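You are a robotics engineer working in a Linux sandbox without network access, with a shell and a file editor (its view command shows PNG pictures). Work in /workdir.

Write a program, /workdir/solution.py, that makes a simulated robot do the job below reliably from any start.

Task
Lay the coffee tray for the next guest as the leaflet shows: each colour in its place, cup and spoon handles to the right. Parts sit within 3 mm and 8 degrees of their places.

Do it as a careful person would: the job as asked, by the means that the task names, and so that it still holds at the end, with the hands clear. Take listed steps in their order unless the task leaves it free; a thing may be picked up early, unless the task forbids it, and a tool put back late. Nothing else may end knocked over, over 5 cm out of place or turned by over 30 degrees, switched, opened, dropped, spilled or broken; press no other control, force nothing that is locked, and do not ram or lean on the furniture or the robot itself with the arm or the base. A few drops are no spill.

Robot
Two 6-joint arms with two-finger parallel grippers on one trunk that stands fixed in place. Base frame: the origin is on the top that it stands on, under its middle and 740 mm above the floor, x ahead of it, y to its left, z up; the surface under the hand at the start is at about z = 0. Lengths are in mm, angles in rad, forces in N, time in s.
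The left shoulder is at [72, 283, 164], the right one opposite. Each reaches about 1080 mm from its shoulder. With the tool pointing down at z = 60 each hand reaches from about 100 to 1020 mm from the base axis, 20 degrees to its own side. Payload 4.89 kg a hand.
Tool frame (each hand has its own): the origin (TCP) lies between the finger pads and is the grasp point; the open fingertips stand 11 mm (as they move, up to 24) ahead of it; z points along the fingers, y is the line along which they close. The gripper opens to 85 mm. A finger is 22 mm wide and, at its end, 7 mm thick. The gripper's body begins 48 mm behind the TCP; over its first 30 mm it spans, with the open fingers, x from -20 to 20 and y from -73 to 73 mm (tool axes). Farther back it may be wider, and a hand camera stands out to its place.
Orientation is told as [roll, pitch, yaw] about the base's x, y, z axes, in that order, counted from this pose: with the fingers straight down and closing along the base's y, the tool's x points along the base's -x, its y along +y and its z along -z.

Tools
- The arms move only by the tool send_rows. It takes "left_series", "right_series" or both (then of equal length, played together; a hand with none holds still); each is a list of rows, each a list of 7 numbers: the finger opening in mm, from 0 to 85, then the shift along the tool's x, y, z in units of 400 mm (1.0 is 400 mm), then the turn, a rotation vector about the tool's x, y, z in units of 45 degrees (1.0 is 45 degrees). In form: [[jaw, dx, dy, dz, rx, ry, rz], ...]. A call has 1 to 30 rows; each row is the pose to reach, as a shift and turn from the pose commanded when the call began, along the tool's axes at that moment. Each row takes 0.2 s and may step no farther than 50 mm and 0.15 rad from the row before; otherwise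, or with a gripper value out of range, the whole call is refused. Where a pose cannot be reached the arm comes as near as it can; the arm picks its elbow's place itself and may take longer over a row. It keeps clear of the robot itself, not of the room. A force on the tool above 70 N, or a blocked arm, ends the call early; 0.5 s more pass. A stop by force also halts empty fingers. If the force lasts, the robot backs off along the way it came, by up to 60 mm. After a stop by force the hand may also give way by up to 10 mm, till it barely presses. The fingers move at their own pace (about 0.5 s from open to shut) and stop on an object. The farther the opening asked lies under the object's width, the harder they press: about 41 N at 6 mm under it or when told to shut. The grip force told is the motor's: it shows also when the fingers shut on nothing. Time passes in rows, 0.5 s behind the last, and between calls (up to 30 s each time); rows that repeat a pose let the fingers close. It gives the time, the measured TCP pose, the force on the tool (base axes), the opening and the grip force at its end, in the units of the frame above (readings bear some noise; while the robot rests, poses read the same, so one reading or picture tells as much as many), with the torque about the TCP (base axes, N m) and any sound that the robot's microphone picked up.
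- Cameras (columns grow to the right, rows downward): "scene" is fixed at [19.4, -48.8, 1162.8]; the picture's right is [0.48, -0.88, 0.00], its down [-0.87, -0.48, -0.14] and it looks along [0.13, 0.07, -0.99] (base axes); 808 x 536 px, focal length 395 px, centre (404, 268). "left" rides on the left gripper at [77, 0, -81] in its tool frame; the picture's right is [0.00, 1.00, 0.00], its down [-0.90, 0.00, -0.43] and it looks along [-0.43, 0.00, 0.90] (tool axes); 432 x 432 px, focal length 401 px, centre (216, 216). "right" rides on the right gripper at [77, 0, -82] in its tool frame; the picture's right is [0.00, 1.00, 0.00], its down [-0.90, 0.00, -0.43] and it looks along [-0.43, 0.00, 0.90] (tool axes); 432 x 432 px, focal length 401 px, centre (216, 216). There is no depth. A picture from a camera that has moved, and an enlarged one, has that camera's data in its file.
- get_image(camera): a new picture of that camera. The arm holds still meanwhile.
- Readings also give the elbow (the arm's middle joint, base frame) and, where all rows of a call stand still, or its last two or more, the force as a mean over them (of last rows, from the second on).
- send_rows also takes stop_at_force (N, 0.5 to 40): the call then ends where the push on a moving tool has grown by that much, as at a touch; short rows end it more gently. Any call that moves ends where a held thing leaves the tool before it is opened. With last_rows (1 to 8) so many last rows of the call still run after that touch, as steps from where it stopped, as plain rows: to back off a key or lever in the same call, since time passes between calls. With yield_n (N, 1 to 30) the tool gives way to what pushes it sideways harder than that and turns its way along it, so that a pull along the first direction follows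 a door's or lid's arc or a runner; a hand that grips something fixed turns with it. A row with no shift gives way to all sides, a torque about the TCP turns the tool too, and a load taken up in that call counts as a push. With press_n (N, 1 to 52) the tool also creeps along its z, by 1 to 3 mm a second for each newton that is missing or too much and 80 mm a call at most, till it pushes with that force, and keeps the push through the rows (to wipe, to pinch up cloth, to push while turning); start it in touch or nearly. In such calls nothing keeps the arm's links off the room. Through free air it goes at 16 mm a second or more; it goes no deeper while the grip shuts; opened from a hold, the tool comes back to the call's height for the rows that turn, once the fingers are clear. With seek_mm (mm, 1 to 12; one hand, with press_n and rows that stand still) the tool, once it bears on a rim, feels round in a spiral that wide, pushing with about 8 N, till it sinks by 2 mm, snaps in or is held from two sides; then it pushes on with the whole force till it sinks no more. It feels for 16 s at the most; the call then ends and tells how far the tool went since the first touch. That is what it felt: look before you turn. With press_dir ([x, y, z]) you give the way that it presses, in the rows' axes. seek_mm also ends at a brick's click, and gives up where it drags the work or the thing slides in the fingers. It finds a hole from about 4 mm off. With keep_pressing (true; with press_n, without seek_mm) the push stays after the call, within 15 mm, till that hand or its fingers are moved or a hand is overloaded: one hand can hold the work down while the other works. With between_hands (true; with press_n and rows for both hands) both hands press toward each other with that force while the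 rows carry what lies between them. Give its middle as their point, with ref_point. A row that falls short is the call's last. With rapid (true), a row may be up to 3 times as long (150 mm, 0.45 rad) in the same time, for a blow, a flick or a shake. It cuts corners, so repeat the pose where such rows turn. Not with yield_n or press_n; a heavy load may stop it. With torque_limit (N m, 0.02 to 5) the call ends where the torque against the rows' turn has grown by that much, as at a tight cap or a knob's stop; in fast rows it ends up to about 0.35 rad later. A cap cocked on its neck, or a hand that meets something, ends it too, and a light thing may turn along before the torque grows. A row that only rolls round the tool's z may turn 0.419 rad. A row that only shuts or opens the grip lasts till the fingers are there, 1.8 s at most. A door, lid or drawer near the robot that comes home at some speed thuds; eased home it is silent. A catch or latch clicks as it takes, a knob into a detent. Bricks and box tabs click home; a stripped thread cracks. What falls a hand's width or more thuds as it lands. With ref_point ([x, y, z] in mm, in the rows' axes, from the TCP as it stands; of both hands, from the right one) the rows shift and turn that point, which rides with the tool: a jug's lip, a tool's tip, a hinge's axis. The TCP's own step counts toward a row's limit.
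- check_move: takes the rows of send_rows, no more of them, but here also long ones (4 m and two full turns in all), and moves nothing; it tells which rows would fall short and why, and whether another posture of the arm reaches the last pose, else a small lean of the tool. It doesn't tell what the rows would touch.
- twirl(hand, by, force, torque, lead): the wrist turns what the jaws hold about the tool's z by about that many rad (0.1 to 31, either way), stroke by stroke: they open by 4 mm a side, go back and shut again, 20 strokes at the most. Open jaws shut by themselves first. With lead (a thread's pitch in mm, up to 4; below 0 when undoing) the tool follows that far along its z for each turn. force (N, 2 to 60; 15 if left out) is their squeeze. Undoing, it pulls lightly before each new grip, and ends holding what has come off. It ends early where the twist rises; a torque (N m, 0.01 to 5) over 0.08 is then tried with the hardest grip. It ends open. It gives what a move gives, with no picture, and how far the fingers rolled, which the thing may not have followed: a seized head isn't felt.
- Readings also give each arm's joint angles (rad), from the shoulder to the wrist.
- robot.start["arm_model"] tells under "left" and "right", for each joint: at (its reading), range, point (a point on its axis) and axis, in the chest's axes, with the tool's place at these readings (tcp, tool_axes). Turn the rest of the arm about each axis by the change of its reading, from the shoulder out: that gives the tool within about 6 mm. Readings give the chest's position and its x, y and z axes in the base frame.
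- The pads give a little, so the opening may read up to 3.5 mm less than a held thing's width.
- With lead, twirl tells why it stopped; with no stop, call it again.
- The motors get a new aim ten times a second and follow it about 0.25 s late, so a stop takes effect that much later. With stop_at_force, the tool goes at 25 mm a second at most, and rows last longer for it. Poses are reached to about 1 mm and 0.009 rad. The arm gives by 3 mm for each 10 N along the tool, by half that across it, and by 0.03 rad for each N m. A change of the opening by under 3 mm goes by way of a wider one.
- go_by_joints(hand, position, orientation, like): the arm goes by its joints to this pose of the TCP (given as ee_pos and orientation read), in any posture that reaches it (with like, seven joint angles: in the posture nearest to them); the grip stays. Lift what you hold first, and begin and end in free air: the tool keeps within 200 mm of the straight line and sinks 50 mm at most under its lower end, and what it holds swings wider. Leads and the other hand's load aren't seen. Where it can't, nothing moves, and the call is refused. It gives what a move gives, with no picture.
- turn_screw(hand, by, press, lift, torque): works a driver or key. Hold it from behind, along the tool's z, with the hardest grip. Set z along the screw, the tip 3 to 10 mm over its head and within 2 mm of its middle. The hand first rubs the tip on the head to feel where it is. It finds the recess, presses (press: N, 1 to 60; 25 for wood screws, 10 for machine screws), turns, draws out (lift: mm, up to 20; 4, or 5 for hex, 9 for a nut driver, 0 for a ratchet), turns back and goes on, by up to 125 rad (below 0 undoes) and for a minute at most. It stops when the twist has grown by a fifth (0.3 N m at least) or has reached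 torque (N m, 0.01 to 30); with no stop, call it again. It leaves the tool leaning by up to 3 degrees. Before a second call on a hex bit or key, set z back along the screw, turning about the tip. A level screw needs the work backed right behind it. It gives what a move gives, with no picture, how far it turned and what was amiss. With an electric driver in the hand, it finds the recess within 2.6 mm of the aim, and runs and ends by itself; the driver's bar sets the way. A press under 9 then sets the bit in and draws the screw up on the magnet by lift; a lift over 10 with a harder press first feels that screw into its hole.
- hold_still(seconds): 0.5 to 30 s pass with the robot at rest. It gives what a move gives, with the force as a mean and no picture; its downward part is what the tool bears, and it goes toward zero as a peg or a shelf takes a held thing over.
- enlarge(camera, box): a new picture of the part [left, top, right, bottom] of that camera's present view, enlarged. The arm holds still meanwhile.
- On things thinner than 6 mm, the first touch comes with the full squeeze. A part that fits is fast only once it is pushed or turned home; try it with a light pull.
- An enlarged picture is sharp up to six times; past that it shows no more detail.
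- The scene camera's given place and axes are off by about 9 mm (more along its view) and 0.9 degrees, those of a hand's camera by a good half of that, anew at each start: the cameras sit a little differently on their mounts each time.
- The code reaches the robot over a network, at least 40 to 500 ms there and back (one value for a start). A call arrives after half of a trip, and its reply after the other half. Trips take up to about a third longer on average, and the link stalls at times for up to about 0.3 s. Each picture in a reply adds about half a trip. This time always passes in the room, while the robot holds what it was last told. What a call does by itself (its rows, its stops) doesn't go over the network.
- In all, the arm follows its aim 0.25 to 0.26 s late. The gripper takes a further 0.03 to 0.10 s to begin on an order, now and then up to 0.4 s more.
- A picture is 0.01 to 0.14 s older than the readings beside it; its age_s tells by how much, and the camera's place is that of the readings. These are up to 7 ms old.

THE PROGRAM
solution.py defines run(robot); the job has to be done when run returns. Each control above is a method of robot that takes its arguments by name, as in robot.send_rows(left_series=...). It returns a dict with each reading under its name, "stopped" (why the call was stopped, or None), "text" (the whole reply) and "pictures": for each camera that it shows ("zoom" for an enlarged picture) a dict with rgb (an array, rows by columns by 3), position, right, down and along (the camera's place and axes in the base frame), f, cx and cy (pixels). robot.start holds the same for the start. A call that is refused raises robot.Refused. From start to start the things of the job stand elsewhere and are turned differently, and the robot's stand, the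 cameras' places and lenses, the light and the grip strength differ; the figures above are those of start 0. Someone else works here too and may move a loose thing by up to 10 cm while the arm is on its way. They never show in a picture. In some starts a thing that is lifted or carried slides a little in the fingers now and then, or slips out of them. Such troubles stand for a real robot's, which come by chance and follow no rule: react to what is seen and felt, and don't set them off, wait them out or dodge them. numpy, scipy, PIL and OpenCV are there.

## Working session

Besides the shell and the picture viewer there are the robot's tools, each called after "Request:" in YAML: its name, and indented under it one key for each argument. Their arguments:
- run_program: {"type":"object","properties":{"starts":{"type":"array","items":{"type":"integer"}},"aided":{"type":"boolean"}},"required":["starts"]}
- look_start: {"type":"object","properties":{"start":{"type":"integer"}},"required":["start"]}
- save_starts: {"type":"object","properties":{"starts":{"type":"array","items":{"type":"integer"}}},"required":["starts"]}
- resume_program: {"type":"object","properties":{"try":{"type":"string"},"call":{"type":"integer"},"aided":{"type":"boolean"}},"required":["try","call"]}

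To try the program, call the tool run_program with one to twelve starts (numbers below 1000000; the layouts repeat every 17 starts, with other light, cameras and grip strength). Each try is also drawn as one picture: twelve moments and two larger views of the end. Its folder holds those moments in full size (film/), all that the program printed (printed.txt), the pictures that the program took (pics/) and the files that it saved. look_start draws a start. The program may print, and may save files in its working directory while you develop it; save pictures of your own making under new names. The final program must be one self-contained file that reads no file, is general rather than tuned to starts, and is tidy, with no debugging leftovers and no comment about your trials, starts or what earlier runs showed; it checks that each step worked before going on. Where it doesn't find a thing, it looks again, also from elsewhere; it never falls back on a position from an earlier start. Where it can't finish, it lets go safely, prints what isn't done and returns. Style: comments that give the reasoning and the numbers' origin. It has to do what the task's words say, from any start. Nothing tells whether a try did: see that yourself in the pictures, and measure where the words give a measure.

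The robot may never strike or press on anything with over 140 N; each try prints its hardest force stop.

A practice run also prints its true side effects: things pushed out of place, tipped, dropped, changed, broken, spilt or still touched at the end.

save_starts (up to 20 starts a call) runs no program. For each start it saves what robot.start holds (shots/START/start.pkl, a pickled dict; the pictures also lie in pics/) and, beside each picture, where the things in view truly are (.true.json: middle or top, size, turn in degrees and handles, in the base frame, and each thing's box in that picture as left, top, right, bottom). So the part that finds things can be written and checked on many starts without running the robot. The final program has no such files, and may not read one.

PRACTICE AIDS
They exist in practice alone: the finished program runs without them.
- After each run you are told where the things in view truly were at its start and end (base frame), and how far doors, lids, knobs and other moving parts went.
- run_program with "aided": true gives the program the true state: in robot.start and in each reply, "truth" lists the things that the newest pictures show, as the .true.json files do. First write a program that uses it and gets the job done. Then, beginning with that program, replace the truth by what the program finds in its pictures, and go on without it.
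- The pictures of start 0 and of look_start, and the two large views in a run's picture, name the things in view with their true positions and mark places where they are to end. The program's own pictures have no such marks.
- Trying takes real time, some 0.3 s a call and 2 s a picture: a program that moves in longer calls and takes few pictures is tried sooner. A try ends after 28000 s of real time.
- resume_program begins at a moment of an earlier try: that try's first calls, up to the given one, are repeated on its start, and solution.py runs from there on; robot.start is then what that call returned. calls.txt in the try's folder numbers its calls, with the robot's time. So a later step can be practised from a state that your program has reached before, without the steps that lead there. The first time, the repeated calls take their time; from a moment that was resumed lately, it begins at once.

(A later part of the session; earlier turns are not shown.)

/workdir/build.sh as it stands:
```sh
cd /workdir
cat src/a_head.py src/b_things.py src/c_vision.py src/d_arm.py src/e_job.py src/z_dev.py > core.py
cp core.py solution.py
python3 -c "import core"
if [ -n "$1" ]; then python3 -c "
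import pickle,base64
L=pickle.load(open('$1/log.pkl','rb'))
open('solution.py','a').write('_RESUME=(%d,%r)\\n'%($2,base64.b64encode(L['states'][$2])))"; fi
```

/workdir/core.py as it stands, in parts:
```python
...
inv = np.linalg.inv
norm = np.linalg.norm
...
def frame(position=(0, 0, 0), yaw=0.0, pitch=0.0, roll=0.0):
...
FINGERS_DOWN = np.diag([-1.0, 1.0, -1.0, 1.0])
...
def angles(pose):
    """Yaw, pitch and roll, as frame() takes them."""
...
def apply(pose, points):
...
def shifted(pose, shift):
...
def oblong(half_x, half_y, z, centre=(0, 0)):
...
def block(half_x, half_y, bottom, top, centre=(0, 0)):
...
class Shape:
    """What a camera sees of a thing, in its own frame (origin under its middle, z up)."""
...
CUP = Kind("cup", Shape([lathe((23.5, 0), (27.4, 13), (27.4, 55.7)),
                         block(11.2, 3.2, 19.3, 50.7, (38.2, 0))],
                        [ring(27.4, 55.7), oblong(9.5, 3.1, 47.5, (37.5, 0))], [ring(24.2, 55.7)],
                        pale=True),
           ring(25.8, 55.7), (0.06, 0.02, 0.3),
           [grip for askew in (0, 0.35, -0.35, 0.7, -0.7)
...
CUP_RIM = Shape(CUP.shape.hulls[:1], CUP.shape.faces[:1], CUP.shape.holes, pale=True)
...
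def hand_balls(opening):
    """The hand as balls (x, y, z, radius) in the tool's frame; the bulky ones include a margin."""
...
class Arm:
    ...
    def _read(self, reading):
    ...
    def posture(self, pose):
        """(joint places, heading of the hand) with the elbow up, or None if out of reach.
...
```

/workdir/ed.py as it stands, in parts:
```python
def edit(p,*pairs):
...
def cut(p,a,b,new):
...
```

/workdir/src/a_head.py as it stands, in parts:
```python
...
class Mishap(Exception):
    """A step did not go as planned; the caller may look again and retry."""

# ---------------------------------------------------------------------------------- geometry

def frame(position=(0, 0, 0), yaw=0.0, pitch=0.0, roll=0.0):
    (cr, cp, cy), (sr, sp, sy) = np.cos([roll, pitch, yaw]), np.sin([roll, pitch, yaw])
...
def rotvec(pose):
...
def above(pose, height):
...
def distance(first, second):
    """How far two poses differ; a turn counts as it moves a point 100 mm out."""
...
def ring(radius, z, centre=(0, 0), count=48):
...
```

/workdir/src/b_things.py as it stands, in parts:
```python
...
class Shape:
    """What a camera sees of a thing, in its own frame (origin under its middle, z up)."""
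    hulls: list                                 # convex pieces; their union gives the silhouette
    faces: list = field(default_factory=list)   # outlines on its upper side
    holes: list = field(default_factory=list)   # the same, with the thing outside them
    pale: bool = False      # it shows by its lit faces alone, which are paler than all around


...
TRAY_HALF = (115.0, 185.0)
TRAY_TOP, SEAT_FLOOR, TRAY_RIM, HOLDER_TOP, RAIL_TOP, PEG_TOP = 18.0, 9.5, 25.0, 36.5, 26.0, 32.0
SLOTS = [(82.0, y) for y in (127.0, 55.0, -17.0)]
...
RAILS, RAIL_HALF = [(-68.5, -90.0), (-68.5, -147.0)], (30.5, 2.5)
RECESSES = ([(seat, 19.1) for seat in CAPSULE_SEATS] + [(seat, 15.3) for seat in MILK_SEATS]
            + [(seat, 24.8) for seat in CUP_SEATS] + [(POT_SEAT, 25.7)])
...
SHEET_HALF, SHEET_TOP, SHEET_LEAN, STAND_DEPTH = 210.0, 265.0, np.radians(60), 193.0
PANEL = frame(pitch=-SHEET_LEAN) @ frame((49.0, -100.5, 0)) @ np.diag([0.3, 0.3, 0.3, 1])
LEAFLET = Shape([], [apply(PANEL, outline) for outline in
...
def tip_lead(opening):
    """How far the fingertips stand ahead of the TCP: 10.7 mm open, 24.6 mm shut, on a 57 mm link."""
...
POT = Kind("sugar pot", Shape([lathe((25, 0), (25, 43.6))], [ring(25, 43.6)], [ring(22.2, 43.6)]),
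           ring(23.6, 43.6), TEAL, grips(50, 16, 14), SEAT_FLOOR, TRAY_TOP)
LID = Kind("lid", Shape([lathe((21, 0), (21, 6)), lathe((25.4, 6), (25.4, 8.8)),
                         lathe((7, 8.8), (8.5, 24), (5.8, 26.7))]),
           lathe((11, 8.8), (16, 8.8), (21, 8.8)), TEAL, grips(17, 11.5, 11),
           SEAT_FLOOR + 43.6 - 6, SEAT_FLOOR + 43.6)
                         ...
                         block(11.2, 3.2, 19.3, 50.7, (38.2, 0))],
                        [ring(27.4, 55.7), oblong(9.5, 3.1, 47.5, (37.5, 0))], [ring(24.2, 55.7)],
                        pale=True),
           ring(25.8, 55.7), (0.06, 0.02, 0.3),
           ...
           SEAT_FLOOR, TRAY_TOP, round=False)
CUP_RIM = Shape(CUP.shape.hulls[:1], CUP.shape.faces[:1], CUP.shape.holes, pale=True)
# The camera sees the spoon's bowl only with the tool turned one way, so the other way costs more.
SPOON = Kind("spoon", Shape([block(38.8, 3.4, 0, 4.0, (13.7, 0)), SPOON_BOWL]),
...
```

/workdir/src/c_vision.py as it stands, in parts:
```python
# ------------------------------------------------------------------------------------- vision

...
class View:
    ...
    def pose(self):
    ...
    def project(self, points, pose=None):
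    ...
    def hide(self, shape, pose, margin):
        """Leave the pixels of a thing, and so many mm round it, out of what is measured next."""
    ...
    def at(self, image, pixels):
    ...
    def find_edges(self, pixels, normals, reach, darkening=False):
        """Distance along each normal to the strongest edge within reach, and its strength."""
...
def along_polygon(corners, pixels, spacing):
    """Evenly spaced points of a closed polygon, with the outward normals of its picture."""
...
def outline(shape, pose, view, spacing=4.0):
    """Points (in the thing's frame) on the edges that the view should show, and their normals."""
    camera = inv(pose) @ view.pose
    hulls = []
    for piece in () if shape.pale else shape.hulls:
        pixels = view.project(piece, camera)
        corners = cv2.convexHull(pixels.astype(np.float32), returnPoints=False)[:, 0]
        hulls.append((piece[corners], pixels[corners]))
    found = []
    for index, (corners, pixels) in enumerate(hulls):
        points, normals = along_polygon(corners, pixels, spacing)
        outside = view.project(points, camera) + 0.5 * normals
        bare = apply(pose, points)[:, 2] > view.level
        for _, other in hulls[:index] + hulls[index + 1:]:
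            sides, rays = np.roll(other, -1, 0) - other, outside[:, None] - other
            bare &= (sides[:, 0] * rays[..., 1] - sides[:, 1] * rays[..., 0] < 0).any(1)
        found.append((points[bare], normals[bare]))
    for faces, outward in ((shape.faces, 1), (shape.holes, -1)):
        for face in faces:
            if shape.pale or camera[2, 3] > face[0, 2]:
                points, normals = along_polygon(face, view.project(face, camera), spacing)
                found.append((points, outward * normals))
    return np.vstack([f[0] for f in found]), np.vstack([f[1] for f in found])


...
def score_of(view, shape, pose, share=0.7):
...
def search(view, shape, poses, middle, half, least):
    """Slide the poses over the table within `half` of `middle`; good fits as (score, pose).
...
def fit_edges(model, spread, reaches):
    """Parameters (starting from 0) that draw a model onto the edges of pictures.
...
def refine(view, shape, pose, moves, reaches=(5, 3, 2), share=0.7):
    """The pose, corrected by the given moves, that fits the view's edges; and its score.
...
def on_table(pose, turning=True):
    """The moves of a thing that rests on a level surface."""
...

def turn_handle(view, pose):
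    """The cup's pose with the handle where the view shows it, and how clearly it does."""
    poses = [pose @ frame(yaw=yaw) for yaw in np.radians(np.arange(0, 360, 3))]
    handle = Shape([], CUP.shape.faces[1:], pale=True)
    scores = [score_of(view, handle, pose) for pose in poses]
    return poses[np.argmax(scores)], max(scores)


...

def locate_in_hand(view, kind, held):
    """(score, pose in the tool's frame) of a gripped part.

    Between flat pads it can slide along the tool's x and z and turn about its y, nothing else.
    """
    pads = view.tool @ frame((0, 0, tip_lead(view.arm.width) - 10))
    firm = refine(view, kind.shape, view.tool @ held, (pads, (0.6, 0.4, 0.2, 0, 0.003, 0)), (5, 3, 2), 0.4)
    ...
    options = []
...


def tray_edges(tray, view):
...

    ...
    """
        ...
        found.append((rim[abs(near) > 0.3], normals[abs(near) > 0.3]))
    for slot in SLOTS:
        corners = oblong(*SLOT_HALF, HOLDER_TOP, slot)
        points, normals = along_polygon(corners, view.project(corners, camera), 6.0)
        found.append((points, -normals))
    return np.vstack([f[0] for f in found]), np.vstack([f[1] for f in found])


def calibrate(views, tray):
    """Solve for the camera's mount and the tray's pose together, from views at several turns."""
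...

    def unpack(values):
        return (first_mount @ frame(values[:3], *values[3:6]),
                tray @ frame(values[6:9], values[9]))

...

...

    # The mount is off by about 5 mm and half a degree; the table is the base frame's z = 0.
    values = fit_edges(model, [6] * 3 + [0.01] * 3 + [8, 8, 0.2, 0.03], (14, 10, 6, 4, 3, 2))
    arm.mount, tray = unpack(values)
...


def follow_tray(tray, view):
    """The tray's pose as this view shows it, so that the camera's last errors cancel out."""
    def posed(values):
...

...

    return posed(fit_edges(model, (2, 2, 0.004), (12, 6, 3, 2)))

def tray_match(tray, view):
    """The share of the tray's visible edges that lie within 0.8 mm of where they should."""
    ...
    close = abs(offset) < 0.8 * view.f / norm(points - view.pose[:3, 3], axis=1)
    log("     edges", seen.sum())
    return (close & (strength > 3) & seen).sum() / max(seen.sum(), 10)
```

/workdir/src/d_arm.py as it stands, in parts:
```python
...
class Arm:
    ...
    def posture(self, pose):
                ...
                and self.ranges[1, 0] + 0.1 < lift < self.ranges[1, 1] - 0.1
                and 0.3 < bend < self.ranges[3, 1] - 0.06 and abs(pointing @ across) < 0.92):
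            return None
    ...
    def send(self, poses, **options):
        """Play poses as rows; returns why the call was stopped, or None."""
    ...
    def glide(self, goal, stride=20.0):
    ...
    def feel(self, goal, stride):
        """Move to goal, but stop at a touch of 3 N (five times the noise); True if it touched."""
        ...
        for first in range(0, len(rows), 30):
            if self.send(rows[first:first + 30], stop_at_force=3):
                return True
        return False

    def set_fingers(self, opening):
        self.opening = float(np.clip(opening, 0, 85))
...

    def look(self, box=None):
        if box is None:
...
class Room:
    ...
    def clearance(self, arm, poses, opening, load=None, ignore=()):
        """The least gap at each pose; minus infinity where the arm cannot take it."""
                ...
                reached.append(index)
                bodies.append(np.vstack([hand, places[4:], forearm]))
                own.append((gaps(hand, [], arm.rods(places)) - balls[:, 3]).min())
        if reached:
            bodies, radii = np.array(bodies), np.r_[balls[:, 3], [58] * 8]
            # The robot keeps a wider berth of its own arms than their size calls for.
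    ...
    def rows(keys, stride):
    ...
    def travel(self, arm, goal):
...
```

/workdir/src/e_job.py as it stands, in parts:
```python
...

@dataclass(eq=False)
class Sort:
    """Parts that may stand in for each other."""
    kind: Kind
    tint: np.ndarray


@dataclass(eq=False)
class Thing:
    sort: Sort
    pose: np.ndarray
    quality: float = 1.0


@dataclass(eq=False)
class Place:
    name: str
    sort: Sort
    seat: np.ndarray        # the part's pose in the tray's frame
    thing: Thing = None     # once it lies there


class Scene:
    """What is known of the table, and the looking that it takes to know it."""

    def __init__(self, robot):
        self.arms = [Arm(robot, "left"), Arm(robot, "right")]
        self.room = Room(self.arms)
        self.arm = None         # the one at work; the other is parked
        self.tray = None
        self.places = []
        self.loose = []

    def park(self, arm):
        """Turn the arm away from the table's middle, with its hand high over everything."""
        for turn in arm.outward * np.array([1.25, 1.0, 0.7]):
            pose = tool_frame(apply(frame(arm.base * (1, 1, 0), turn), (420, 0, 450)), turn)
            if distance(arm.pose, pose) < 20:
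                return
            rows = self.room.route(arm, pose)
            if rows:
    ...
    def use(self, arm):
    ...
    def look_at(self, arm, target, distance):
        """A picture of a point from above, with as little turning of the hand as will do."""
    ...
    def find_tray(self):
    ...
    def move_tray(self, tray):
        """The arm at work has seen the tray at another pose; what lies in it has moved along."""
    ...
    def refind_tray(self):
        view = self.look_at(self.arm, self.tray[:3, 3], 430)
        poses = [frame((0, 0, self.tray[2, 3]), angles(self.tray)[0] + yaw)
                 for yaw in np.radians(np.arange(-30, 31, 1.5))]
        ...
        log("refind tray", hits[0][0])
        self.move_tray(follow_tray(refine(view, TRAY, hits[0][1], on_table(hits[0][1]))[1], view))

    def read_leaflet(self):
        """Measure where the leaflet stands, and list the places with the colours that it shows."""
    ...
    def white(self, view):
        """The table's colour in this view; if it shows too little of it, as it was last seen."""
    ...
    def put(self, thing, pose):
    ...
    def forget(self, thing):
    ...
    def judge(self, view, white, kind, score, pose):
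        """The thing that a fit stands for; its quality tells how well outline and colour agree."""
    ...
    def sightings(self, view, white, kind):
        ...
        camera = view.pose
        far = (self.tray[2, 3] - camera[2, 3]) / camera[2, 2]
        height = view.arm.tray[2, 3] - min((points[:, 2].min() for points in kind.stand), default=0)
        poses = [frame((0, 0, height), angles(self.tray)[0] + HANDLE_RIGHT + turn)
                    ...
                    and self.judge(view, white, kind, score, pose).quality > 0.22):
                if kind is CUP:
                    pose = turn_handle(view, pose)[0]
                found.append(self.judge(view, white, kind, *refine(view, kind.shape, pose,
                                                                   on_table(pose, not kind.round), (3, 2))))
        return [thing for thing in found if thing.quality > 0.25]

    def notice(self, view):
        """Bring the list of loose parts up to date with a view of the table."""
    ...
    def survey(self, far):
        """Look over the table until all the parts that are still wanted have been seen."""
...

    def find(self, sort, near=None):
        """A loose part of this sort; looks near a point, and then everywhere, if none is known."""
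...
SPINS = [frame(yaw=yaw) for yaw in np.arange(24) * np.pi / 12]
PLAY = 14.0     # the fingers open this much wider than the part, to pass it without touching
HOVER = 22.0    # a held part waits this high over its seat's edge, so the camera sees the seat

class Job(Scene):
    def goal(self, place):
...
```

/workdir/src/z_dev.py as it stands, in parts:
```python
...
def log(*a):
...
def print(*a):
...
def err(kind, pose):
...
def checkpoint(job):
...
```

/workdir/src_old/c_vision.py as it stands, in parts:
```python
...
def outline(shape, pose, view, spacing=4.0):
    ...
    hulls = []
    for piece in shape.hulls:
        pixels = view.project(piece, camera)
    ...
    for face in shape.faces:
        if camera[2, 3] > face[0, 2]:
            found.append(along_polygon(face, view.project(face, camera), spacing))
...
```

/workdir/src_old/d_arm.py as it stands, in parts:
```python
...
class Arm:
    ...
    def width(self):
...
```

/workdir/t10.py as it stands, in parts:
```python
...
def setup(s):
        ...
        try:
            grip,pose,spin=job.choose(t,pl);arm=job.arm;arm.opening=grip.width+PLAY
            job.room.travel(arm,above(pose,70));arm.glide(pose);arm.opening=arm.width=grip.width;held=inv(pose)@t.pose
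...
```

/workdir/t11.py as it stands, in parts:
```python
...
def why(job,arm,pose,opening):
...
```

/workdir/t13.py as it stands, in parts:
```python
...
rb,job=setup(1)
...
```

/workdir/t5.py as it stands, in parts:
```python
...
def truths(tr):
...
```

View /workdir/v/m.png

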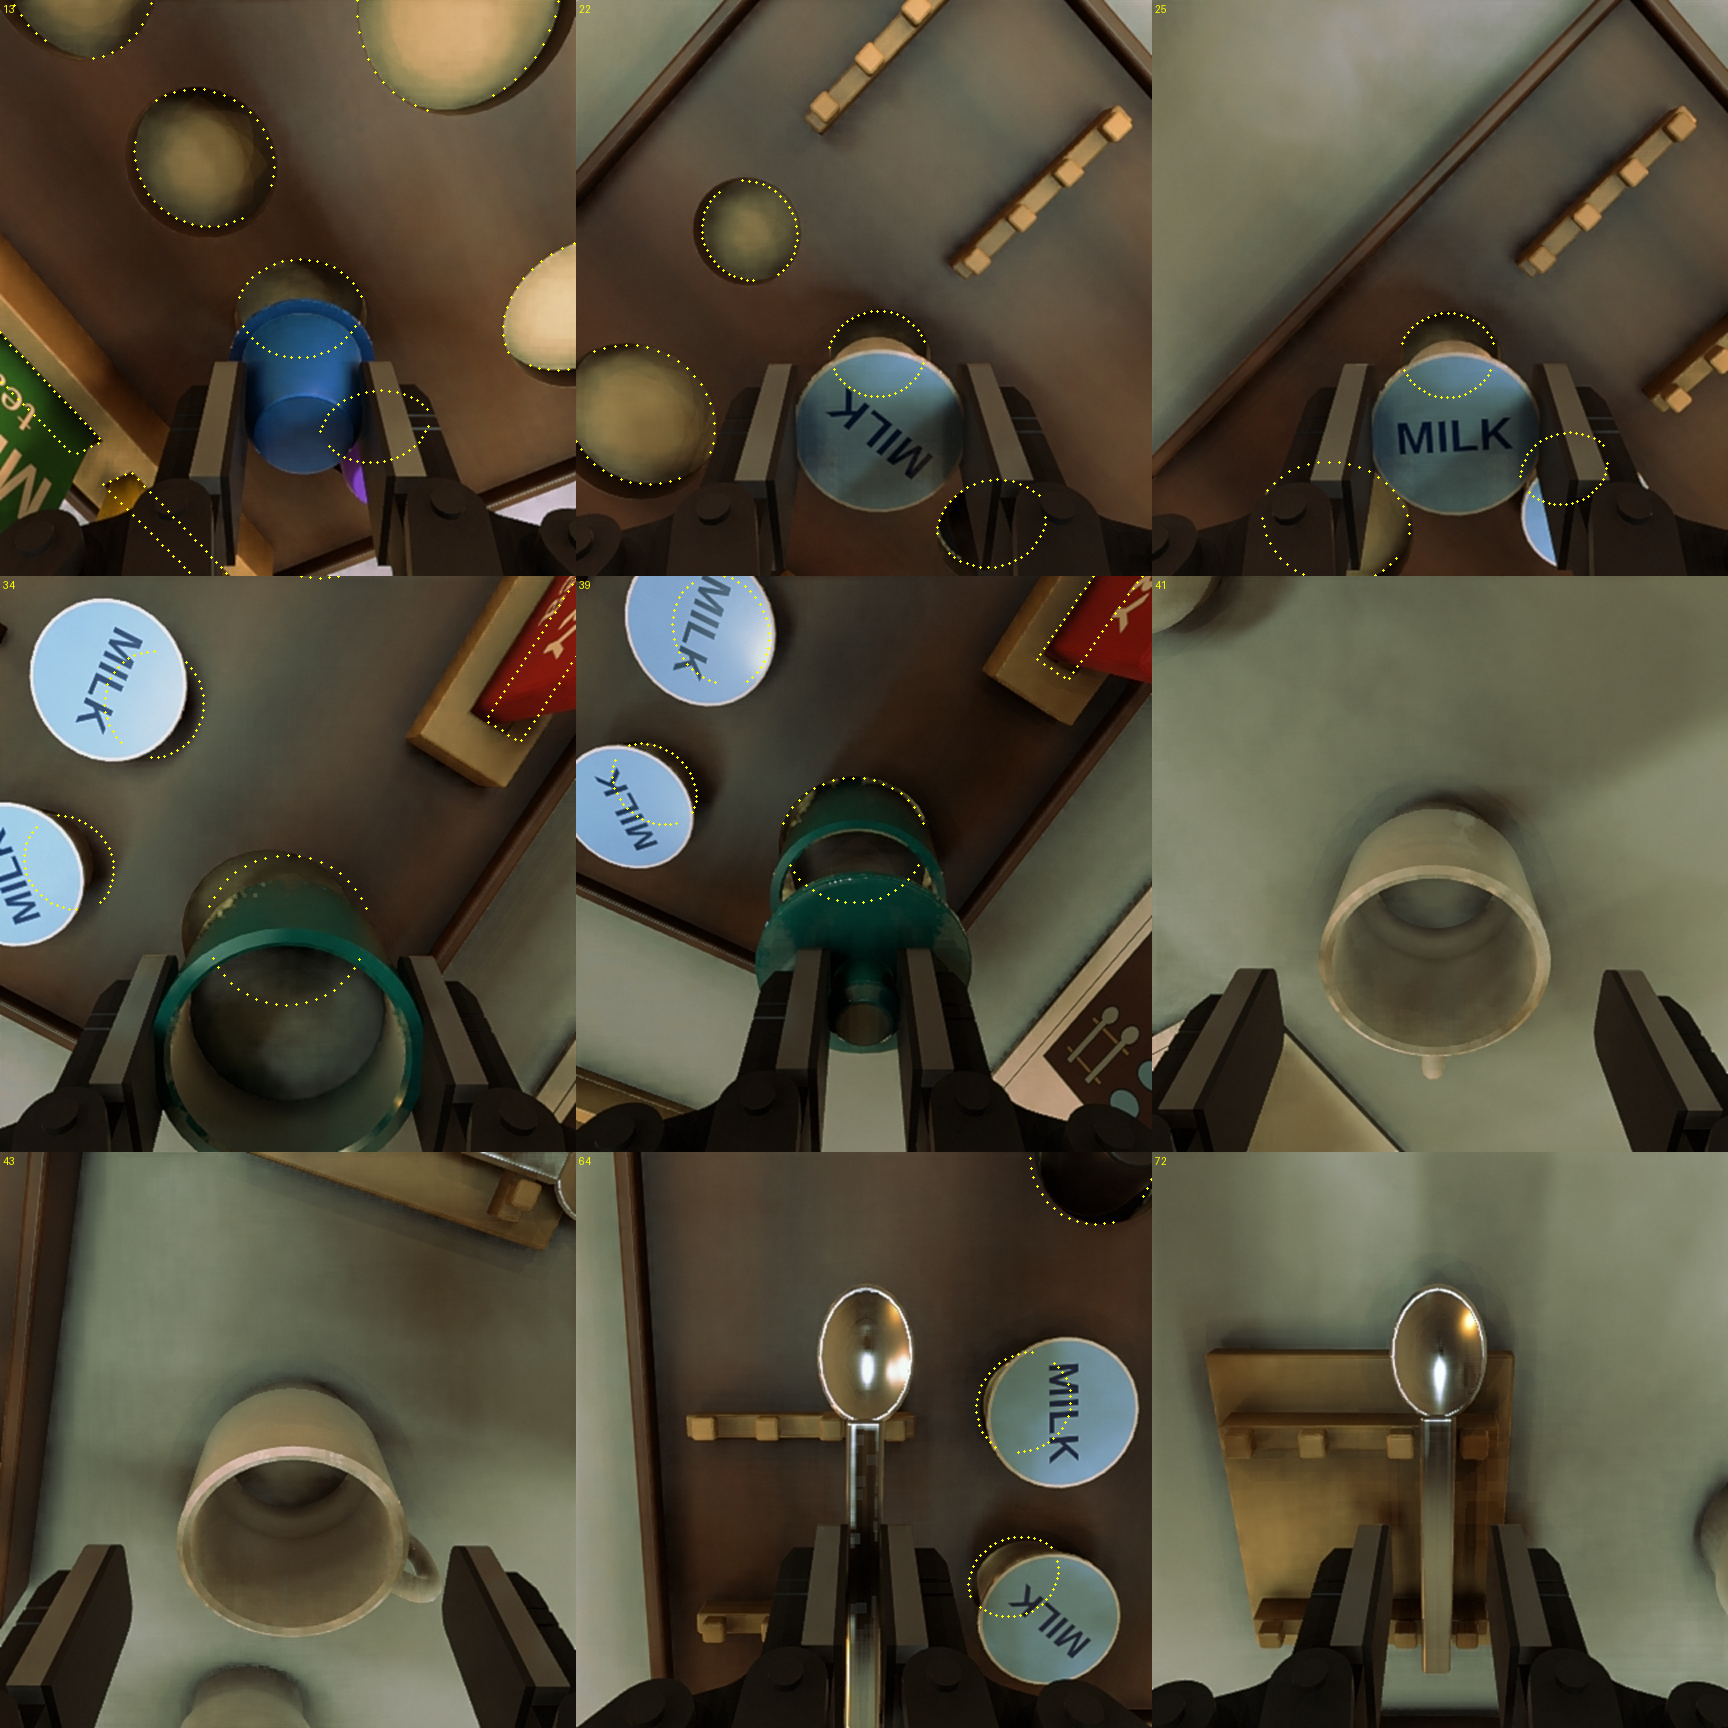

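```bash
cd /workdir && cat > t22.py <<'E'
from t9 import *
from builtins import print
r=Run('runs/010_start1');Vs=[]
for n in('right','left'):
    vs=[r.V(i) for i in r.idx('calibrate',n)];r.arms[n].mount=np.eye(4)
    t,m=calibrate(vs,frame((306,-8,0)));Vs+=[(v,t) for v in vs]
def fit(name,mk,p0,spread,sign,hull=False):
    p0=np.array(p0,float)
    def model(v):
        for V,t in Vs:
            cam=inv(t)@V.pose
            for k,c in enumerate(mk(p0+v)):
                idx=cv2.convexHull(V.project(c,cam).astype(np.float32),returnPoints=False)[:,0] if hull else np.arange(len(c))
                px=V.project(c[idx],cam)
                w,n=along_polygon(np.eye(len(c))[idx],px,4)
                yield V,(lambda q,V=V,t=t,w=w,k=k:V.project(apply(t,w@mk(p0+q)[k]))),sign*n,True
    v=fit_edges(model,spread,(5,3,2,2));offs=[]
    for V,pl,n,_ in model(v):
        px=pl(v);o,s=V.find_edges(px,n,3,True);ok=V.at(V.open,px);offs+=list(np.where(s>3,o,9)[ok])
    print(name,p0+v,'match %.2f'%np.mean(np.abs(offs)<1),len(offs))
fit('body',lambda p:[np.vstack([oblong(p[0],p[1],0,p[5:7]),oblong(p[2],p[3],p[4],p[5:7])])],(115,185,115,185,25,0,0),[1]*7,-1,True)
fit('holder top',lambda p:[oblong(p[0],p[1],p[2],p[3:5])],(13,111,36.5,82,55),[1]*5,1)
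fit('holder sil',lambda p:[block(p[0],p[1],18,p[2],p[3:5])],(13,111,36.5,82,55),[1]*5,1,True)
fit('rail top',lambda p:[oblong(p[0],p[1],p[2],(p[3],y)) for y in p[4:6]],(30,2.5,26,-68.5,-90,-147),[1]*6,1)
fit('pegs',lambda p:[oblong(p[0],p[1],p[2],(p[3]+s*d,y)) for y in p[4:6] for s in(1,-1) for d in p[6:8]],(2.5,2.5,32,-68.5,-90,-147,8.25,24.75),[1]*8,1)
fit('slots',lambda p:[oblong(p[0],p[1],p[2],(p[3],y)) for y in p[4:7]],(5.3,29.2,36.5,82,127,55,-17),[1]*7,-1)
E
python3 t22.py; cat > t23.py <<'E'
from t9 import *
from builtins import print
r=Run('runs/012_start1')
U=Shape(CUP.shape.hulls,CUP.shape.faces[:1],CUP.shape.holes)
for i in (41,42,43,47,48,52,57):
    V=r.V(i);V.arm.mount=r.views[i]['mount']
    p=min((p for k,p in truths(r.views[i]['truth']) if k is CUP),key=lambda p:norm(p[:2,3]-V.tool[:2,3]))
    o=[]
    for sh in (CUP_RIM,U):
        h=search(V,sh,[shifted(p,-p[:3,3])],p[:3,3]+(3,2,0),(10,10),.1)
        s,q=refine(V,sh,h[0][1],on_table(h[0][1],False),(3,2));o.append((round(s,2),(q-p)[:2,3]))
    print(i,o)
E
python3 t23.py
```

```text
   0.0      edges 408
   0.0      edges 388
   0.0      edges 339
   0.0      edges 299
   0.0      edges 266
   0.0      edges 416
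   0.0      edges 402
   0.0      edges 425
   0.0      edges 363
   0.0      edges 204
   0.0      edges 329
   0.0      edges 413
body [114.75 184.42 114.88 184.97  23.52  -0.06  -0.97] match 0.94 2230
holder top [ 12.98 111.98  36.45  81.91  55.17] match 0.98 1536
holder sil [ 12.82 111.74  36.88  82.    55.11] match 0.72 1583
rail top [  30.28    2.89   26.95  -68.9   -90.01 -147.04] match 0.76 712
pegs [   2.68    2.85   32.14  -68.74  -89.98 -147.04    8.32   24.81] match 0.94 463
slots [  5.23  29.02  36.38  81.98 127.04  55.01 -17.02] match 1.00 1273
41 [(0.41, array([-0.01,  0.18])), (0.7, array([-0.02,  0.15]))]
42 [(0.58, array([-0.05,  0.05])), (0.74, array([-0.06,  0.09]))]
43 [(0.38, array([0.25, 0.25])), (0.62, array([0.25, 0.27]))]
47 [(0.33, array([0.16, 0.26])), (0.67, array([0.13, 0.25]))]
48 [(0.56, array([0.  , 0.02])), (0.71, array([0.01, 0.04]))]
52 [(0.37, array([0.11, 0.08])), (0.66, array([0.06, 0.03]))]
57 [(0.33, array([0.19, 0.16])), (0.65, array([0.16, 0.13]))]
```

```bash
cd /workdir && python3 - <<'E'
exec(open('t13.py').read().split("r=Run")[0])
r=Run('runs/012_start1');rb,job=setup(1)
for n in (150,151):
    c=[c for c in r.calls if c[0]==n][0]
    for a in job.arms: a._read(c[3]);a.aim=a.pose
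    arm=job.arms[1];job.room.solids={}
    print(arm.pose[:3,3],np.degrees(angles(arm.pose@FINGERS_DOWN)),c[3]['right_joint angles'],why(job,arm,arm.pose,42));print(arm.posture(arm.pose)[0])
print(arm.ranges,hand_balls(42)[:6])
E
ls runs/012_start1/film | head -20
```

```text
[ 221.9 -367.8   59.5] [44.98 14.78  0.  ] [-0.195, -0.646, 0.0, 2.738, 1.946, 1.785, -0.965] [(16.6, 'own0', 0), (19.3, 'own1', 0)]
[[  87.07 -284.56  163.9 ]
 [-164.15 -234.5   503.05]
 [-189.75 -362.99  503.05]
 [ 143.69 -429.33  308.  ]
 [ 168.51 -304.81  308.  ]
 [ 265.58 -324.16  293.49]]
[ 222.1 -367.8   43.5] [44.98 14.78  0.  ] [-0.195, -0.592, 0.0, 2.773, 2.035, 1.785, -0.965] [(16.6, 'own0', 0), (19.7, 'own1', 0)]
[[  87.04 -284.55  163.9 ]
 [-145.6  -238.24  516.56]
 [-171.18 -366.74  516.56]
 [ 143.92 -429.36  292.01]
 [ 168.7  -304.83  292.01]
 [ 265.78 -324.16  277.49]]
[[-2.97  2.97]
 [-1.66  1.95]
 [ 0.    0.  ]
 [ 0.03  2.86]
 [-1.15  4.76]
 [-2.97  2.97]
 [-3.05  3.05]] [[  83.    0.  -93.   30.]
 [  50.    0. -100.   20.]
 [   0.    0. -100.   48.]
 [   0.    0. -135.   48.]
 [   0.    0. -170.   48.]
 [   0.    0. -205.   48.]]
00_130s.png
01_157s.png
02_187s.png
03_247s.png
04_293s.png
05_349s.png
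06_411s.png
07_487s.png
08_571s.png
09_707s.png
10_832s.png
11_937s.png
```

```bash
cd /workdir && python3 - <<'E'
from ed import *
cut('src/b_things.py','TRAY_TOP, SEAT_FLOOR','RECESSES =','''TRAY_TOP, SEAT_FLOOR, TRAY_RIM, HOLDER_TOP, RAIL_TOP, PEG_TOP = 18.0, 9.5, 24.0, 36.5, 26.5, 32.1
SLOTS = [(82.0, y) for y in (128.0, 56.0, -16.0)]
SLOT_HALF, HOLDER_HALF = (5.25, 29.1), (13.0, 112.0)
CAPSULE_SEATS = [(12.0, y) for y in (140.0, 88.0, 36.0, -16.0)]
MILK_SEATS = [(-3.0, -85.0), (-3.0, -140.0)]
POT_SEAT = (66.0, -125.0)
CUP_SEATS = [(-62.0, 130.0), (-62.0, 35.0)]
SPOON_LANES = [(-52.2, -107.4), (-85.2, -107.4)]
RAILS, RAIL_HALF = [(-68.7, -89.0), (-68.7, -146.0)], (30.3, 2.8)
PEGS = [(x + side * 8.3, y) for x, _ in SPOON_LANES for _, y in RAILS for side in (-1, 1)]
''')
edit('src/b_things.py','(49.0, -100.5, 0)','(49.0, -100.8, 0)',
'''                        [ring(27.4, 55.7), oblong(9.5, 3.1, 47.5, (37.5, 0))], [ring(24.2, 55.7)],
                        pale=True),''','''                        [ring(27.4, 55.7)], [ring(24.2, 55.7)]),''',
'''CUP_RIM = Shape(CUP.shape.hulls[:1], CUP.shape.faces[:1], CUP.shape.holes, pale=True)
''','''# From afar, white china hardly stands out from the grey table but for its lit upper faces.
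CUP_RIM = Shape([], CUP.shape.faces, CUP.shape.holes, pale=True)
CUP_HANDLE = Shape([], [oblong(9.5, 3.1, 47.5, (37.5, 0))], pale=True)
CUP_TOP = Shape([], CUP_RIM.faces + CUP_HANDLE.faces, CUP_RIM.holes, pale=True)
''',
'''    pale: bool = False      # it shows by its lit faces alone, which are paler than all around''',
'''    pale: bool = False      # the faces are known to be paler than all around them''')
edit('src/c_vision.py','for piece in () if shape.pale else shape.hulls:','for piece in shape.hulls:',
'            if shape.pale or camera[2, 3]','            if camera[2, 3]' if 0 else '            if shape.pale or camera[2, 3]')
cut('src/c_vision.py','def turn_handle','def locate_in_hand','''def sharpen(view, kind, pose):
    """(score, pose) of a resting part, from a rough sighting in a view from above."""
    if kind is not CUP:
        return refine(view, kind.shape, pose, on_table(pose, not kind.round), (3, 2))
    pose = refine(view, CUP_RIM, pose, on_table(pose, False), (3, 2))[1]
    poses = [pose @ frame(yaw=yaw) for yaw in np.radians(np.arange(0, 360, 2))]
    scores = np.array([score_of(view, CUP_HANDLE, pose) for pose in poses])
    log("     handle", scores.max().round(2), np.roll(scores, -scores.argmax())[10:-10].max().round(2))
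    return refine(view, CUP_TOP, poses[scores.argmax()], on_table(pose), (3, 2))


def locate(view, kind, pose, within, from_above=True):
    """(score, pose) of a resting part that is expected within so many mm of a pose.

    Only a view from above shows where a cup's handle points.
    """
    start = shifted(pose, -pose[:3, 3] * (1, 1, 0))
    turns = (0,) if kind.round or kind is CUP else (0, -0.04, 0.04, -0.08, 0.08)
    hits = search(view, CUP_RIM if kind is CUP and from_above else kind.shape,
                  [frame(yaw=turn) @ start for turn in turns], pose[:3, 3], (within, within), 0.25)
    if not hits:
        return 0.0, pose
    if kind is CUP and not from_above:
        return refine(view, kind.shape, hits[0][1], on_table(hits[0][1], False), (3, 2))
    return sharpen(view, kind, hits[0][1])


''')
edit('src/c_vision.py','''    for slot in SLOTS:
        corners = oblong(*SLOT_HALF, HOLDER_TOP, slot)
        points, normals = along_polygon(corners, view.project(corners, camera), 6.0)
        found.append((points, -normals))
''','''    # The slots and the tray itself are dark; the wooden holder and pegs are light.
    dark = Shape([block(*TRAY_HALF, 0, TRAY_RIM - 0.5)], [oblong(*SLOT_HALF, HOLDER_TOP, slot) for slot in SLOTS])
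    light = Shape([], [oblong(*HOLDER_HALF, HOLDER_TOP, SLOTS[1])] + [oblong(2.7, 2.8, PEG_TOP, peg) for peg in PEGS])
    for shape, spacing, sign in ((dark, 8.0, -1), (light, 6.0, 1)):
        points, normals = outline(shape, tray, view, spacing)
        found.append((points, sign * normals))
''',
'tray @ frame(values[6:9], values[9]))','tray @ frame((*values[6:8], 0), values[8]))',
'[8, 8, 0.2, 0.03]','[8, 8, 0.03]',
"about 5 mm and half a degree; the table is the base frame's z = 0.","about 5 mm and half a degree.",
'def follow_tray(tray, view):\n    """The tray\'s pose as this view shows it, so that the camera\'s last errors cancel out."""',
'def follow_tray(tray, view, spread):\n    """The tray\'s pose as this view shows it, if it is about `spread` mm off at most."""',
'(2, 2, 0.004), (12, 6, 3, 2)','(spread, spread, spread / 200), (3 + 3 * spread, 3, 2)',
'    log("     edges", seen.sum())\n','')
edit('src/d_arm.py','0.3 < bend < self.ranges[3, 1] - 0.06','0.3 < bend < self.ranges[3, 1] - 0.11',
'bodies.append(np.vstack([hand, places[4:], forearm]))','bodies.append(np.vstack([hand, places[1:3], forearm[1:], places[4:]]))',
'[58] * 8]','[88] * 2, [58] * 7]',
'''            if self.send(rows[first:first + 30], stop_at_force=3):
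                return True
''','''            if self.send(rows[first:first + 30], stop_at_force=3):
                return True
        if distance(self.pose, goal) > 6:
            raise Mishap("the %s hand fell short of its goal" % self.name)
''')
edit('src/e_job.py','''                if kind is CUP:
                    pose = turn_handle(view, pose)[0]
                found.append(self.judge(view, white, kind, *refine(view, kind.shape, pose,
                                                                   on_table(pose, not kind.round), (3, 2))))
''','''                found.append(self.judge(view, white, kind, *sharpen(view, kind, pose)))
''',
'''        far = (self.tray[2, 3] - camera[2, 3]) / camera[2, 2]
        height = view.arm.tray[2, 3] - min(''','''        far = -camera[2, 3] / camera[2, 2]
        height = -min(''',
'frame((0, 0, self.tray[2, 3]), angles(self.tray)[0] + yaw)','frame(yaw=angles(self.tray)[0] + yaw)',
'on_table(hits[0][1]))[1], view))','on_table(hits[0][1]))[1], view, 1.0))',
'''        self.loose = []

''','''        self.loose = []
        self.last_seen = None   # where a part was lost from sight

''')
cut('src/e_job.py','    def find(self, sort','# ------------------','''    def find(self, sort):
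        """A loose part of this sort; if none is known, looks where one was lost, then everywhere."""
        for attempt in range(4):
            things = [thing for thing in self.loose if thing.sort is sort]
            if things:
                return max(things, key=lambda thing: thing.quality)
            if attempt == 0 and self.last_seen is not None:
                view = self.look_at(self.arm, self.last_seen, 380)
                if view:
                    self.notice(view)
            elif 0 < attempt < 2:
                self.survey(480 if attempt == 1 else 360)
        raise NotFound("it was not found")


''')
edit('src/a_head.py','''

# ---------------------------------------------------------------------------------- geometry''','''

class NotFound(Mishap):
    """All the looking that could be done has been done."""


# ---------------------------------------------------------------------------------- geometry''')
cut('src/e_job.py','class Job(Scene):',None,'''@dataclass(eq=False)
class Plan:
    grip: Grip
    pose: np.ndarray        # of the tool at the pick
    spin: np.ndarray        # how a round part is turned in its seat


class Job(Scene):
    def __init__(self, robot):
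        super().__init__(robot)
        self.barred = []        # tool poses that were tried in vain

    def goal(self, place):
        """Where the part has to go, as the arm at work measures it."""
        goal = self.arm.tray @ place.seat
        pot = next(other.thing for other in self.places if other.sort.kind is POT)
        if place.sort.kind is LID:
            goal[:2, 3] = pot.pose[:2, 3]
        return goal

    def best_pose(self, poses, opening, ignore):
        """(cost, index) of the tool pose with the most room round it and over it."""
        def clear(poses):
            return self.room.clearance(arm, poses, opening, np.zeros((0, 4)), ignore)

        arm, best = self.arm, (np.inf, None)
        free = np.flatnonzero(clear(poses) > 1.5)
        # The gap under the fingertips is small by design, so room is judged a little higher up.
        beside = np.minimum(clear([above(poses[i], 8) for i in free]), 10)
        over = np.minimum(clear([above(poses[i], 70) for i in free]), 15)
        for index, room in zip(free, 1.5 * beside + over):
            if room > 10:
                pose = poses[index]
                turn = arm.posture(pose)[1] - np.arctan2(*(pose[:3, 3] - arm.base)[1::-1])
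                tried = sum(np.exp(-(distance(pose, other) / 30) ** 2) for other in self.barred)
                best = min(best, (30 - room + 0.7 * abs(turn) + 15 * tried, index))
        return best

    def plan(self, thing, place, ignore):
        """The best way for the arm at work to grip a part and lay it, or None."""
        kind, goal = thing.sort.kind, self.goal(place)
        spins = SPINS if kind.round else SPINS[:1]
        best = np.inf, None
        for grip in sorted(kind.grips, key=lambda grip: grip.cost):
            if grip.cost >= best[0]:
                break
            picks = [thing.pose @ spin @ grip.pose for spin in spins]
            cost, first = self.best_pose(picks, grip.width + PLAY, ignore)
            if grip.cost + cost < best[0]:
                more, last = self.best_pose([goal @ spin @ grip.pose for spin in spins],
                                            grip.width + PLAY, ignore)
                if grip.cost + cost + more < best[0]:
                    best = (grip.cost + cost + more,
                            Plan(grip, picks[first], spins[last] @ inv(spins[first])))
        log("plan", self.arm.name, round(best[0], 1), best[1] and (np.degrees(angles(best[1].pose @ FINGERS_DOWN)).round(), np.degrees(angles(goal @ best[1].spin @ inv(thing.pose) @ best[1].pose @ FINGERS_DOWN)).round()))
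        return best[1]

    def choose(self, thing, place):
        """Put the nearest arm to work that can do it, and return its plan."""
        arms = sorted((arm for arm in self.arms if arm.tray is not None),
                      key=lambda arm: norm(thing.pose[:2, 3] - arm.base[:2]))
        for ignore, arm in itertools.product(((thing,), (thing, "beyond")), arms):
            self.use(arm)
            plan = self.plan(thing, place, ignore)
            if plan:
                return plan
        raise Mishap("neither hand can grip it and lay it")

    def approach(self, thing, plan):
        """Bring the open fingers over the part, look at it closely and correct the plan."""
        arm, kind = self.arm, thing.sort.kind
        arm.opening = min(plan.grip.width + PLAY, 85)
        tips = apply(plan.pose, oblong(11, 0, tip_lead(plan.grip.width)))[:, 2].min()
        ready = apply(thing.pose, kind.points)[:, 2].max() + 8 - tips
        # Below 85 mm the fingers could meet a part that someone has moved there.
        self.room.travel(arm, above(plan.pose, max(85 - tips, ready + 12)))
        if arm.feel(above(plan.pose, ready), 5):
            raise Mishap("something is in the way")
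        view = arm.look()
        view.level = thing.pose[2, 3] + kind.sunk - 0.1
        score, seen = locate(view, kind, thing.pose, 10, from_above=False)
        move = seen @ inv(thing.pose)
        log("  close", view.index, round(score, 2), seen[:3, 3], (seen - thing.pose)[:2, 3], round(np.degrees(angles(seen)[0]), 1), err(kind, seen))
        # A cup that has been moved may have been turned too.
        if (score < 0.45 or self.judge(view, self.white(view), kind, score, seen).sort is not thing.sort
                or kind is CUP and distance(seen, thing.pose) > 4):
            raise Mishap("it is not where it was seen")
        plan.pose = move @ plan.pose
        self.put(thing, seen)
        arm.glide(above(plan.pose, ready - 4))

    def grasp(self, thing, plan):
        """Grip the part and lift it; returns its pose in the tool's frame."""
        arm, kind = self.arm, thing.sort.kind
        if arm.feel(plan.pose, 4):
            raise Mishap("the fingers touched something")
        # 6 mm under the part's width gives the full squeeze.
        arm.set_fingers(plan.grip.width - 8)
        off = apply(inv(plan.pose), arm.pose[:3, 3])
        log("  grip", arm.width, off)
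        if not self.holds(plan):
            raise Mishap("the grip missed")
        # The fingers centre the part between them, but leave the tool's other errors as they are.
        held = shifted(inv(plan.pose) @ thing.pose, -off * (1, 0, 1))
        arm.carry(kind, held)
        self.forget(thing)
        arm.glide(above(arm.aim, 22 + max((points[:, 2].max() for points in kind.stand), default=0)), 10)
        return held

    def holds(self, plan):
        # The soft pads make the opening read up to 3.5 mm under the part's width.
        return max(plan.grip.width - 6, 2) < self.arm.width < plan.grip.width + 4

    def tray_in(self, view, spread):
        """The tray's pose in a close view of it, or None if it is not where it should be."""
        shown = view.open
        for place in self.places:
            if place.thing:
                view.hide(place.sort.kind.shape, place.thing.pose, 2)
        tray = follow_tray(view.arm.tray, view, spread)
        match = tray_match(tray, view)
        view.open = shown
        log("  tray", round(match, 2), (tray - view.arm.tray)[:2, 3], np.degrees(angles(tray)[0]).round(2))
        return tray if match > 0.5 else None

    def insert(self, place, plan, held):
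        """Carry the part to its seat and lower it in; returns its pose there."""
        arm, kind = self.arm, place.sort.kind
        depth, fresh = kind.brim - kind.floor, False
        for _ in range(4):
            self.room.travel(arm, above(self.goal(place) @ plan.spin @ inv(held), depth + HOVER))
            view = arm.look()
            if not self.holds(plan):
                raise Mishap("it slipped out of the fingers")
            score, seen = locate_in_hand(view, kind, held)
            log("  held", view.index, round(score, 2), (seen - held)[:3, 3], np.degrees(rotvec(seen @ inv(held))).round(1), arm.width, err(kind, view.tool @ seen))
            if score > 0.3:
                held = seen
                arm.carry(kind, held)
            view.hide(kind.shape, view.tool @ held, 2)
            if self.tray_in(view, 0.5) is not None or fresh:
                pose = self.goal(place) @ plan.spin @ inv(held)
                if self.lower(pose, depth):
                    return pose @ held
                arm.glide(above(pose, depth + HOVER), 10)
            # The tray is loose; someone, or the feeling for the seat, may have shifted it.
            self.refind_tray()
            fresh = True
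        raise Mishap("it would not go into its seat")

    def lower(self, pose, depth):
        """Lower the held part through the seat's edge, `depth` over pose; True if it got in."""
        arm = self.arm
        for height in (depth + 8, depth + 3):
            arm.glide(above(pose, height), 8)
        log("  over", (arm.pose - pose)[:3, 3], (arm.aim - pose)[:3, 3])
        touched = arm.feel(above(pose, -3), 1.5)
        log("  down", touched, (arm.pose - pose)[:3, 3])
        # From this height down the seat guides the part, and it settles when let go.
        inside = pose[2, 3] + 0.6 * depth
        if touched and arm.pose[2, 3] > inside:
            # The seats leave a millimetre of play, and the arm may be off by as much.
            arm.send([arm.aim] * 3, press_n=5, seek_mm=3, press_dir=(-arm.aim[2, :3]).tolist())
            log("  seek", (arm.pose - pose)[:3, 3])
        return arm.pose[2, 3] < inside

    def let_go(self, width):
        arm = self.arm
        arm.set_fingers(width + PLAY)
        arm.load = np.zeros((0, 4))
        arm.glide(above(arm.aim, 60), 15)

    def inspect(self, place):
        """Look from above whether the part is properly in its place; if not, it counts as loose."""
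        thing, kind = place.thing, place.sort.kind
        view = self.look_at(self.arm, apply(self.goal(place), kind.middle), 220)
        if view is None:
            raise Mishap("its place is not to be seen")
        tray = self.tray_in(view, 1.5)
        if tray is None:
            self.refind_tray()
        elif distance(tray, self.arm.tray) > 0.8:
            self.move_tray(tray)
        goal = self.goal(place)
        view.level = goal[2, 3] + kind.brim - kind.floor
        score, pose = locate(view, kind, goal, 10)
        off = inv(goal) @ pose
        log("  laid", view.index, round(score, 2), (pose - goal)[:2, 3], round(np.degrees(angles(off)[0]), 1), err(kind, pose))
        self.put(thing, pose)
        # The task allows 3 mm and 8 degrees; the rest is left for the error of measuring.
        if score > 0.4 and norm(off[:2, 3]) < 2.4 and abs(angles(off)[0]) < np.radians(6):
            return
        place.thing = None
        if score > 0.4:
            self.loose.append(thing)
        else:
            self.forget(thing)
            self.last_seen = goal[:3, 3]
        raise Mishap("it does not sit in its place")

    def put_back(self, thing, plan, held):
        """Set the held part down where it was taken from."""
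        pose, depth = thing.pose @ inv(held), thing.sort.kind.sunk + 8
        self.room.travel(self.arm, above(pose, depth + HOVER))
        self.lower(pose, depth)
        self.loose.append(thing)
        self.put(thing, thing.pose)

    def attempt(self, place):
        """One try at laying a part. Whatever happens, the hand is empty and raised after it."""
        thing = self.find(place.sort)
        plan, held = self.choose(thing, place), None
        try:
            self.approach(thing, plan)
            held = self.grasp(thing, plan)
            self.put(thing, self.insert(place, plan, held))
            place.thing = thing
        except Mishap:
            self.forget(thing)
            self.last_seen = (thing.pose if held is None else self.arm.pose)[:3, 3] * (1, 1, 0)
            self.barred.append(plan.pose if held is None else self.goal(place) @ plan.spin @ inv(held))
            if held is not None and self.holds(plan):
                self.put_back(thing, plan, held)
            raise
        finally:
            self.let_go(plan.grip.width)
        self.inspect(place)

    def lay(self, place):
        for _ in range(4):
            try:
                return self.attempt(place)
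            except NotFound:
                log("NOT FOUND")
                return
            except Mishap as mishap:
                log("MISHAP", mishap)


def run(robot):
    job = Job(robot)
    job.find_tray()
    first = job.arm
    job.calibrate(first)
    job.read_leaflet()
    job.calibrate(job.arms[1 - job.arms.index(first)])
    job.survey(480)
    finish(job)


def finish(job):
    for place in job.places:
        if place.thing: continue
        log("==", place.name)
        checkpoint(job)
        if place.sort.kind is LID and not job.places[job.places.index(place) - 1].thing: continue
        job.lay(place)
    job.park(job.arm)
    print("not done:", [place.name for place in job.places if not place.thing])
''')
edit('src/d_arm.py','''    def look(self, box=None):''','''    def carry(self, kind, held):
        self.load = np.c_[apply(held, kind.points), np.zeros(len(kind.points))]

    def look(self, box=None):''')
edit('t10.py','grip,pose,spin=job.choose(t,pl)','P_=job.choose(t,pl);grip,pose,spin=P_.grip,P_.pose,P_.spin')
E
sh build.sh; (python3 t10.py 0 1 2 3 4 5 6 7 8 > a.out & python3 t10.py 9 10 11 12 13 14 15 16 > b.out; wait); cat a.out b.out | tr '|' '\n' | grep -i "fail\|p[4-7][0-9] " ; cut -c1-8 a.out b.out | tr '\n' ' '
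```

```text
 spoon:FAIL(neither hand can grip it and lay it [207. 363.]) 
0 4s tea 1 2s tea 2 6s tea 3 4s tea 4 6s tea 5 3s tea 6 4s tea 7 3s tea 8 3s tea 9 5s tea 10 5s te 11 3s te 12 3s te 13 3s te 14 4s te 15 4s te 16 3s te 
```

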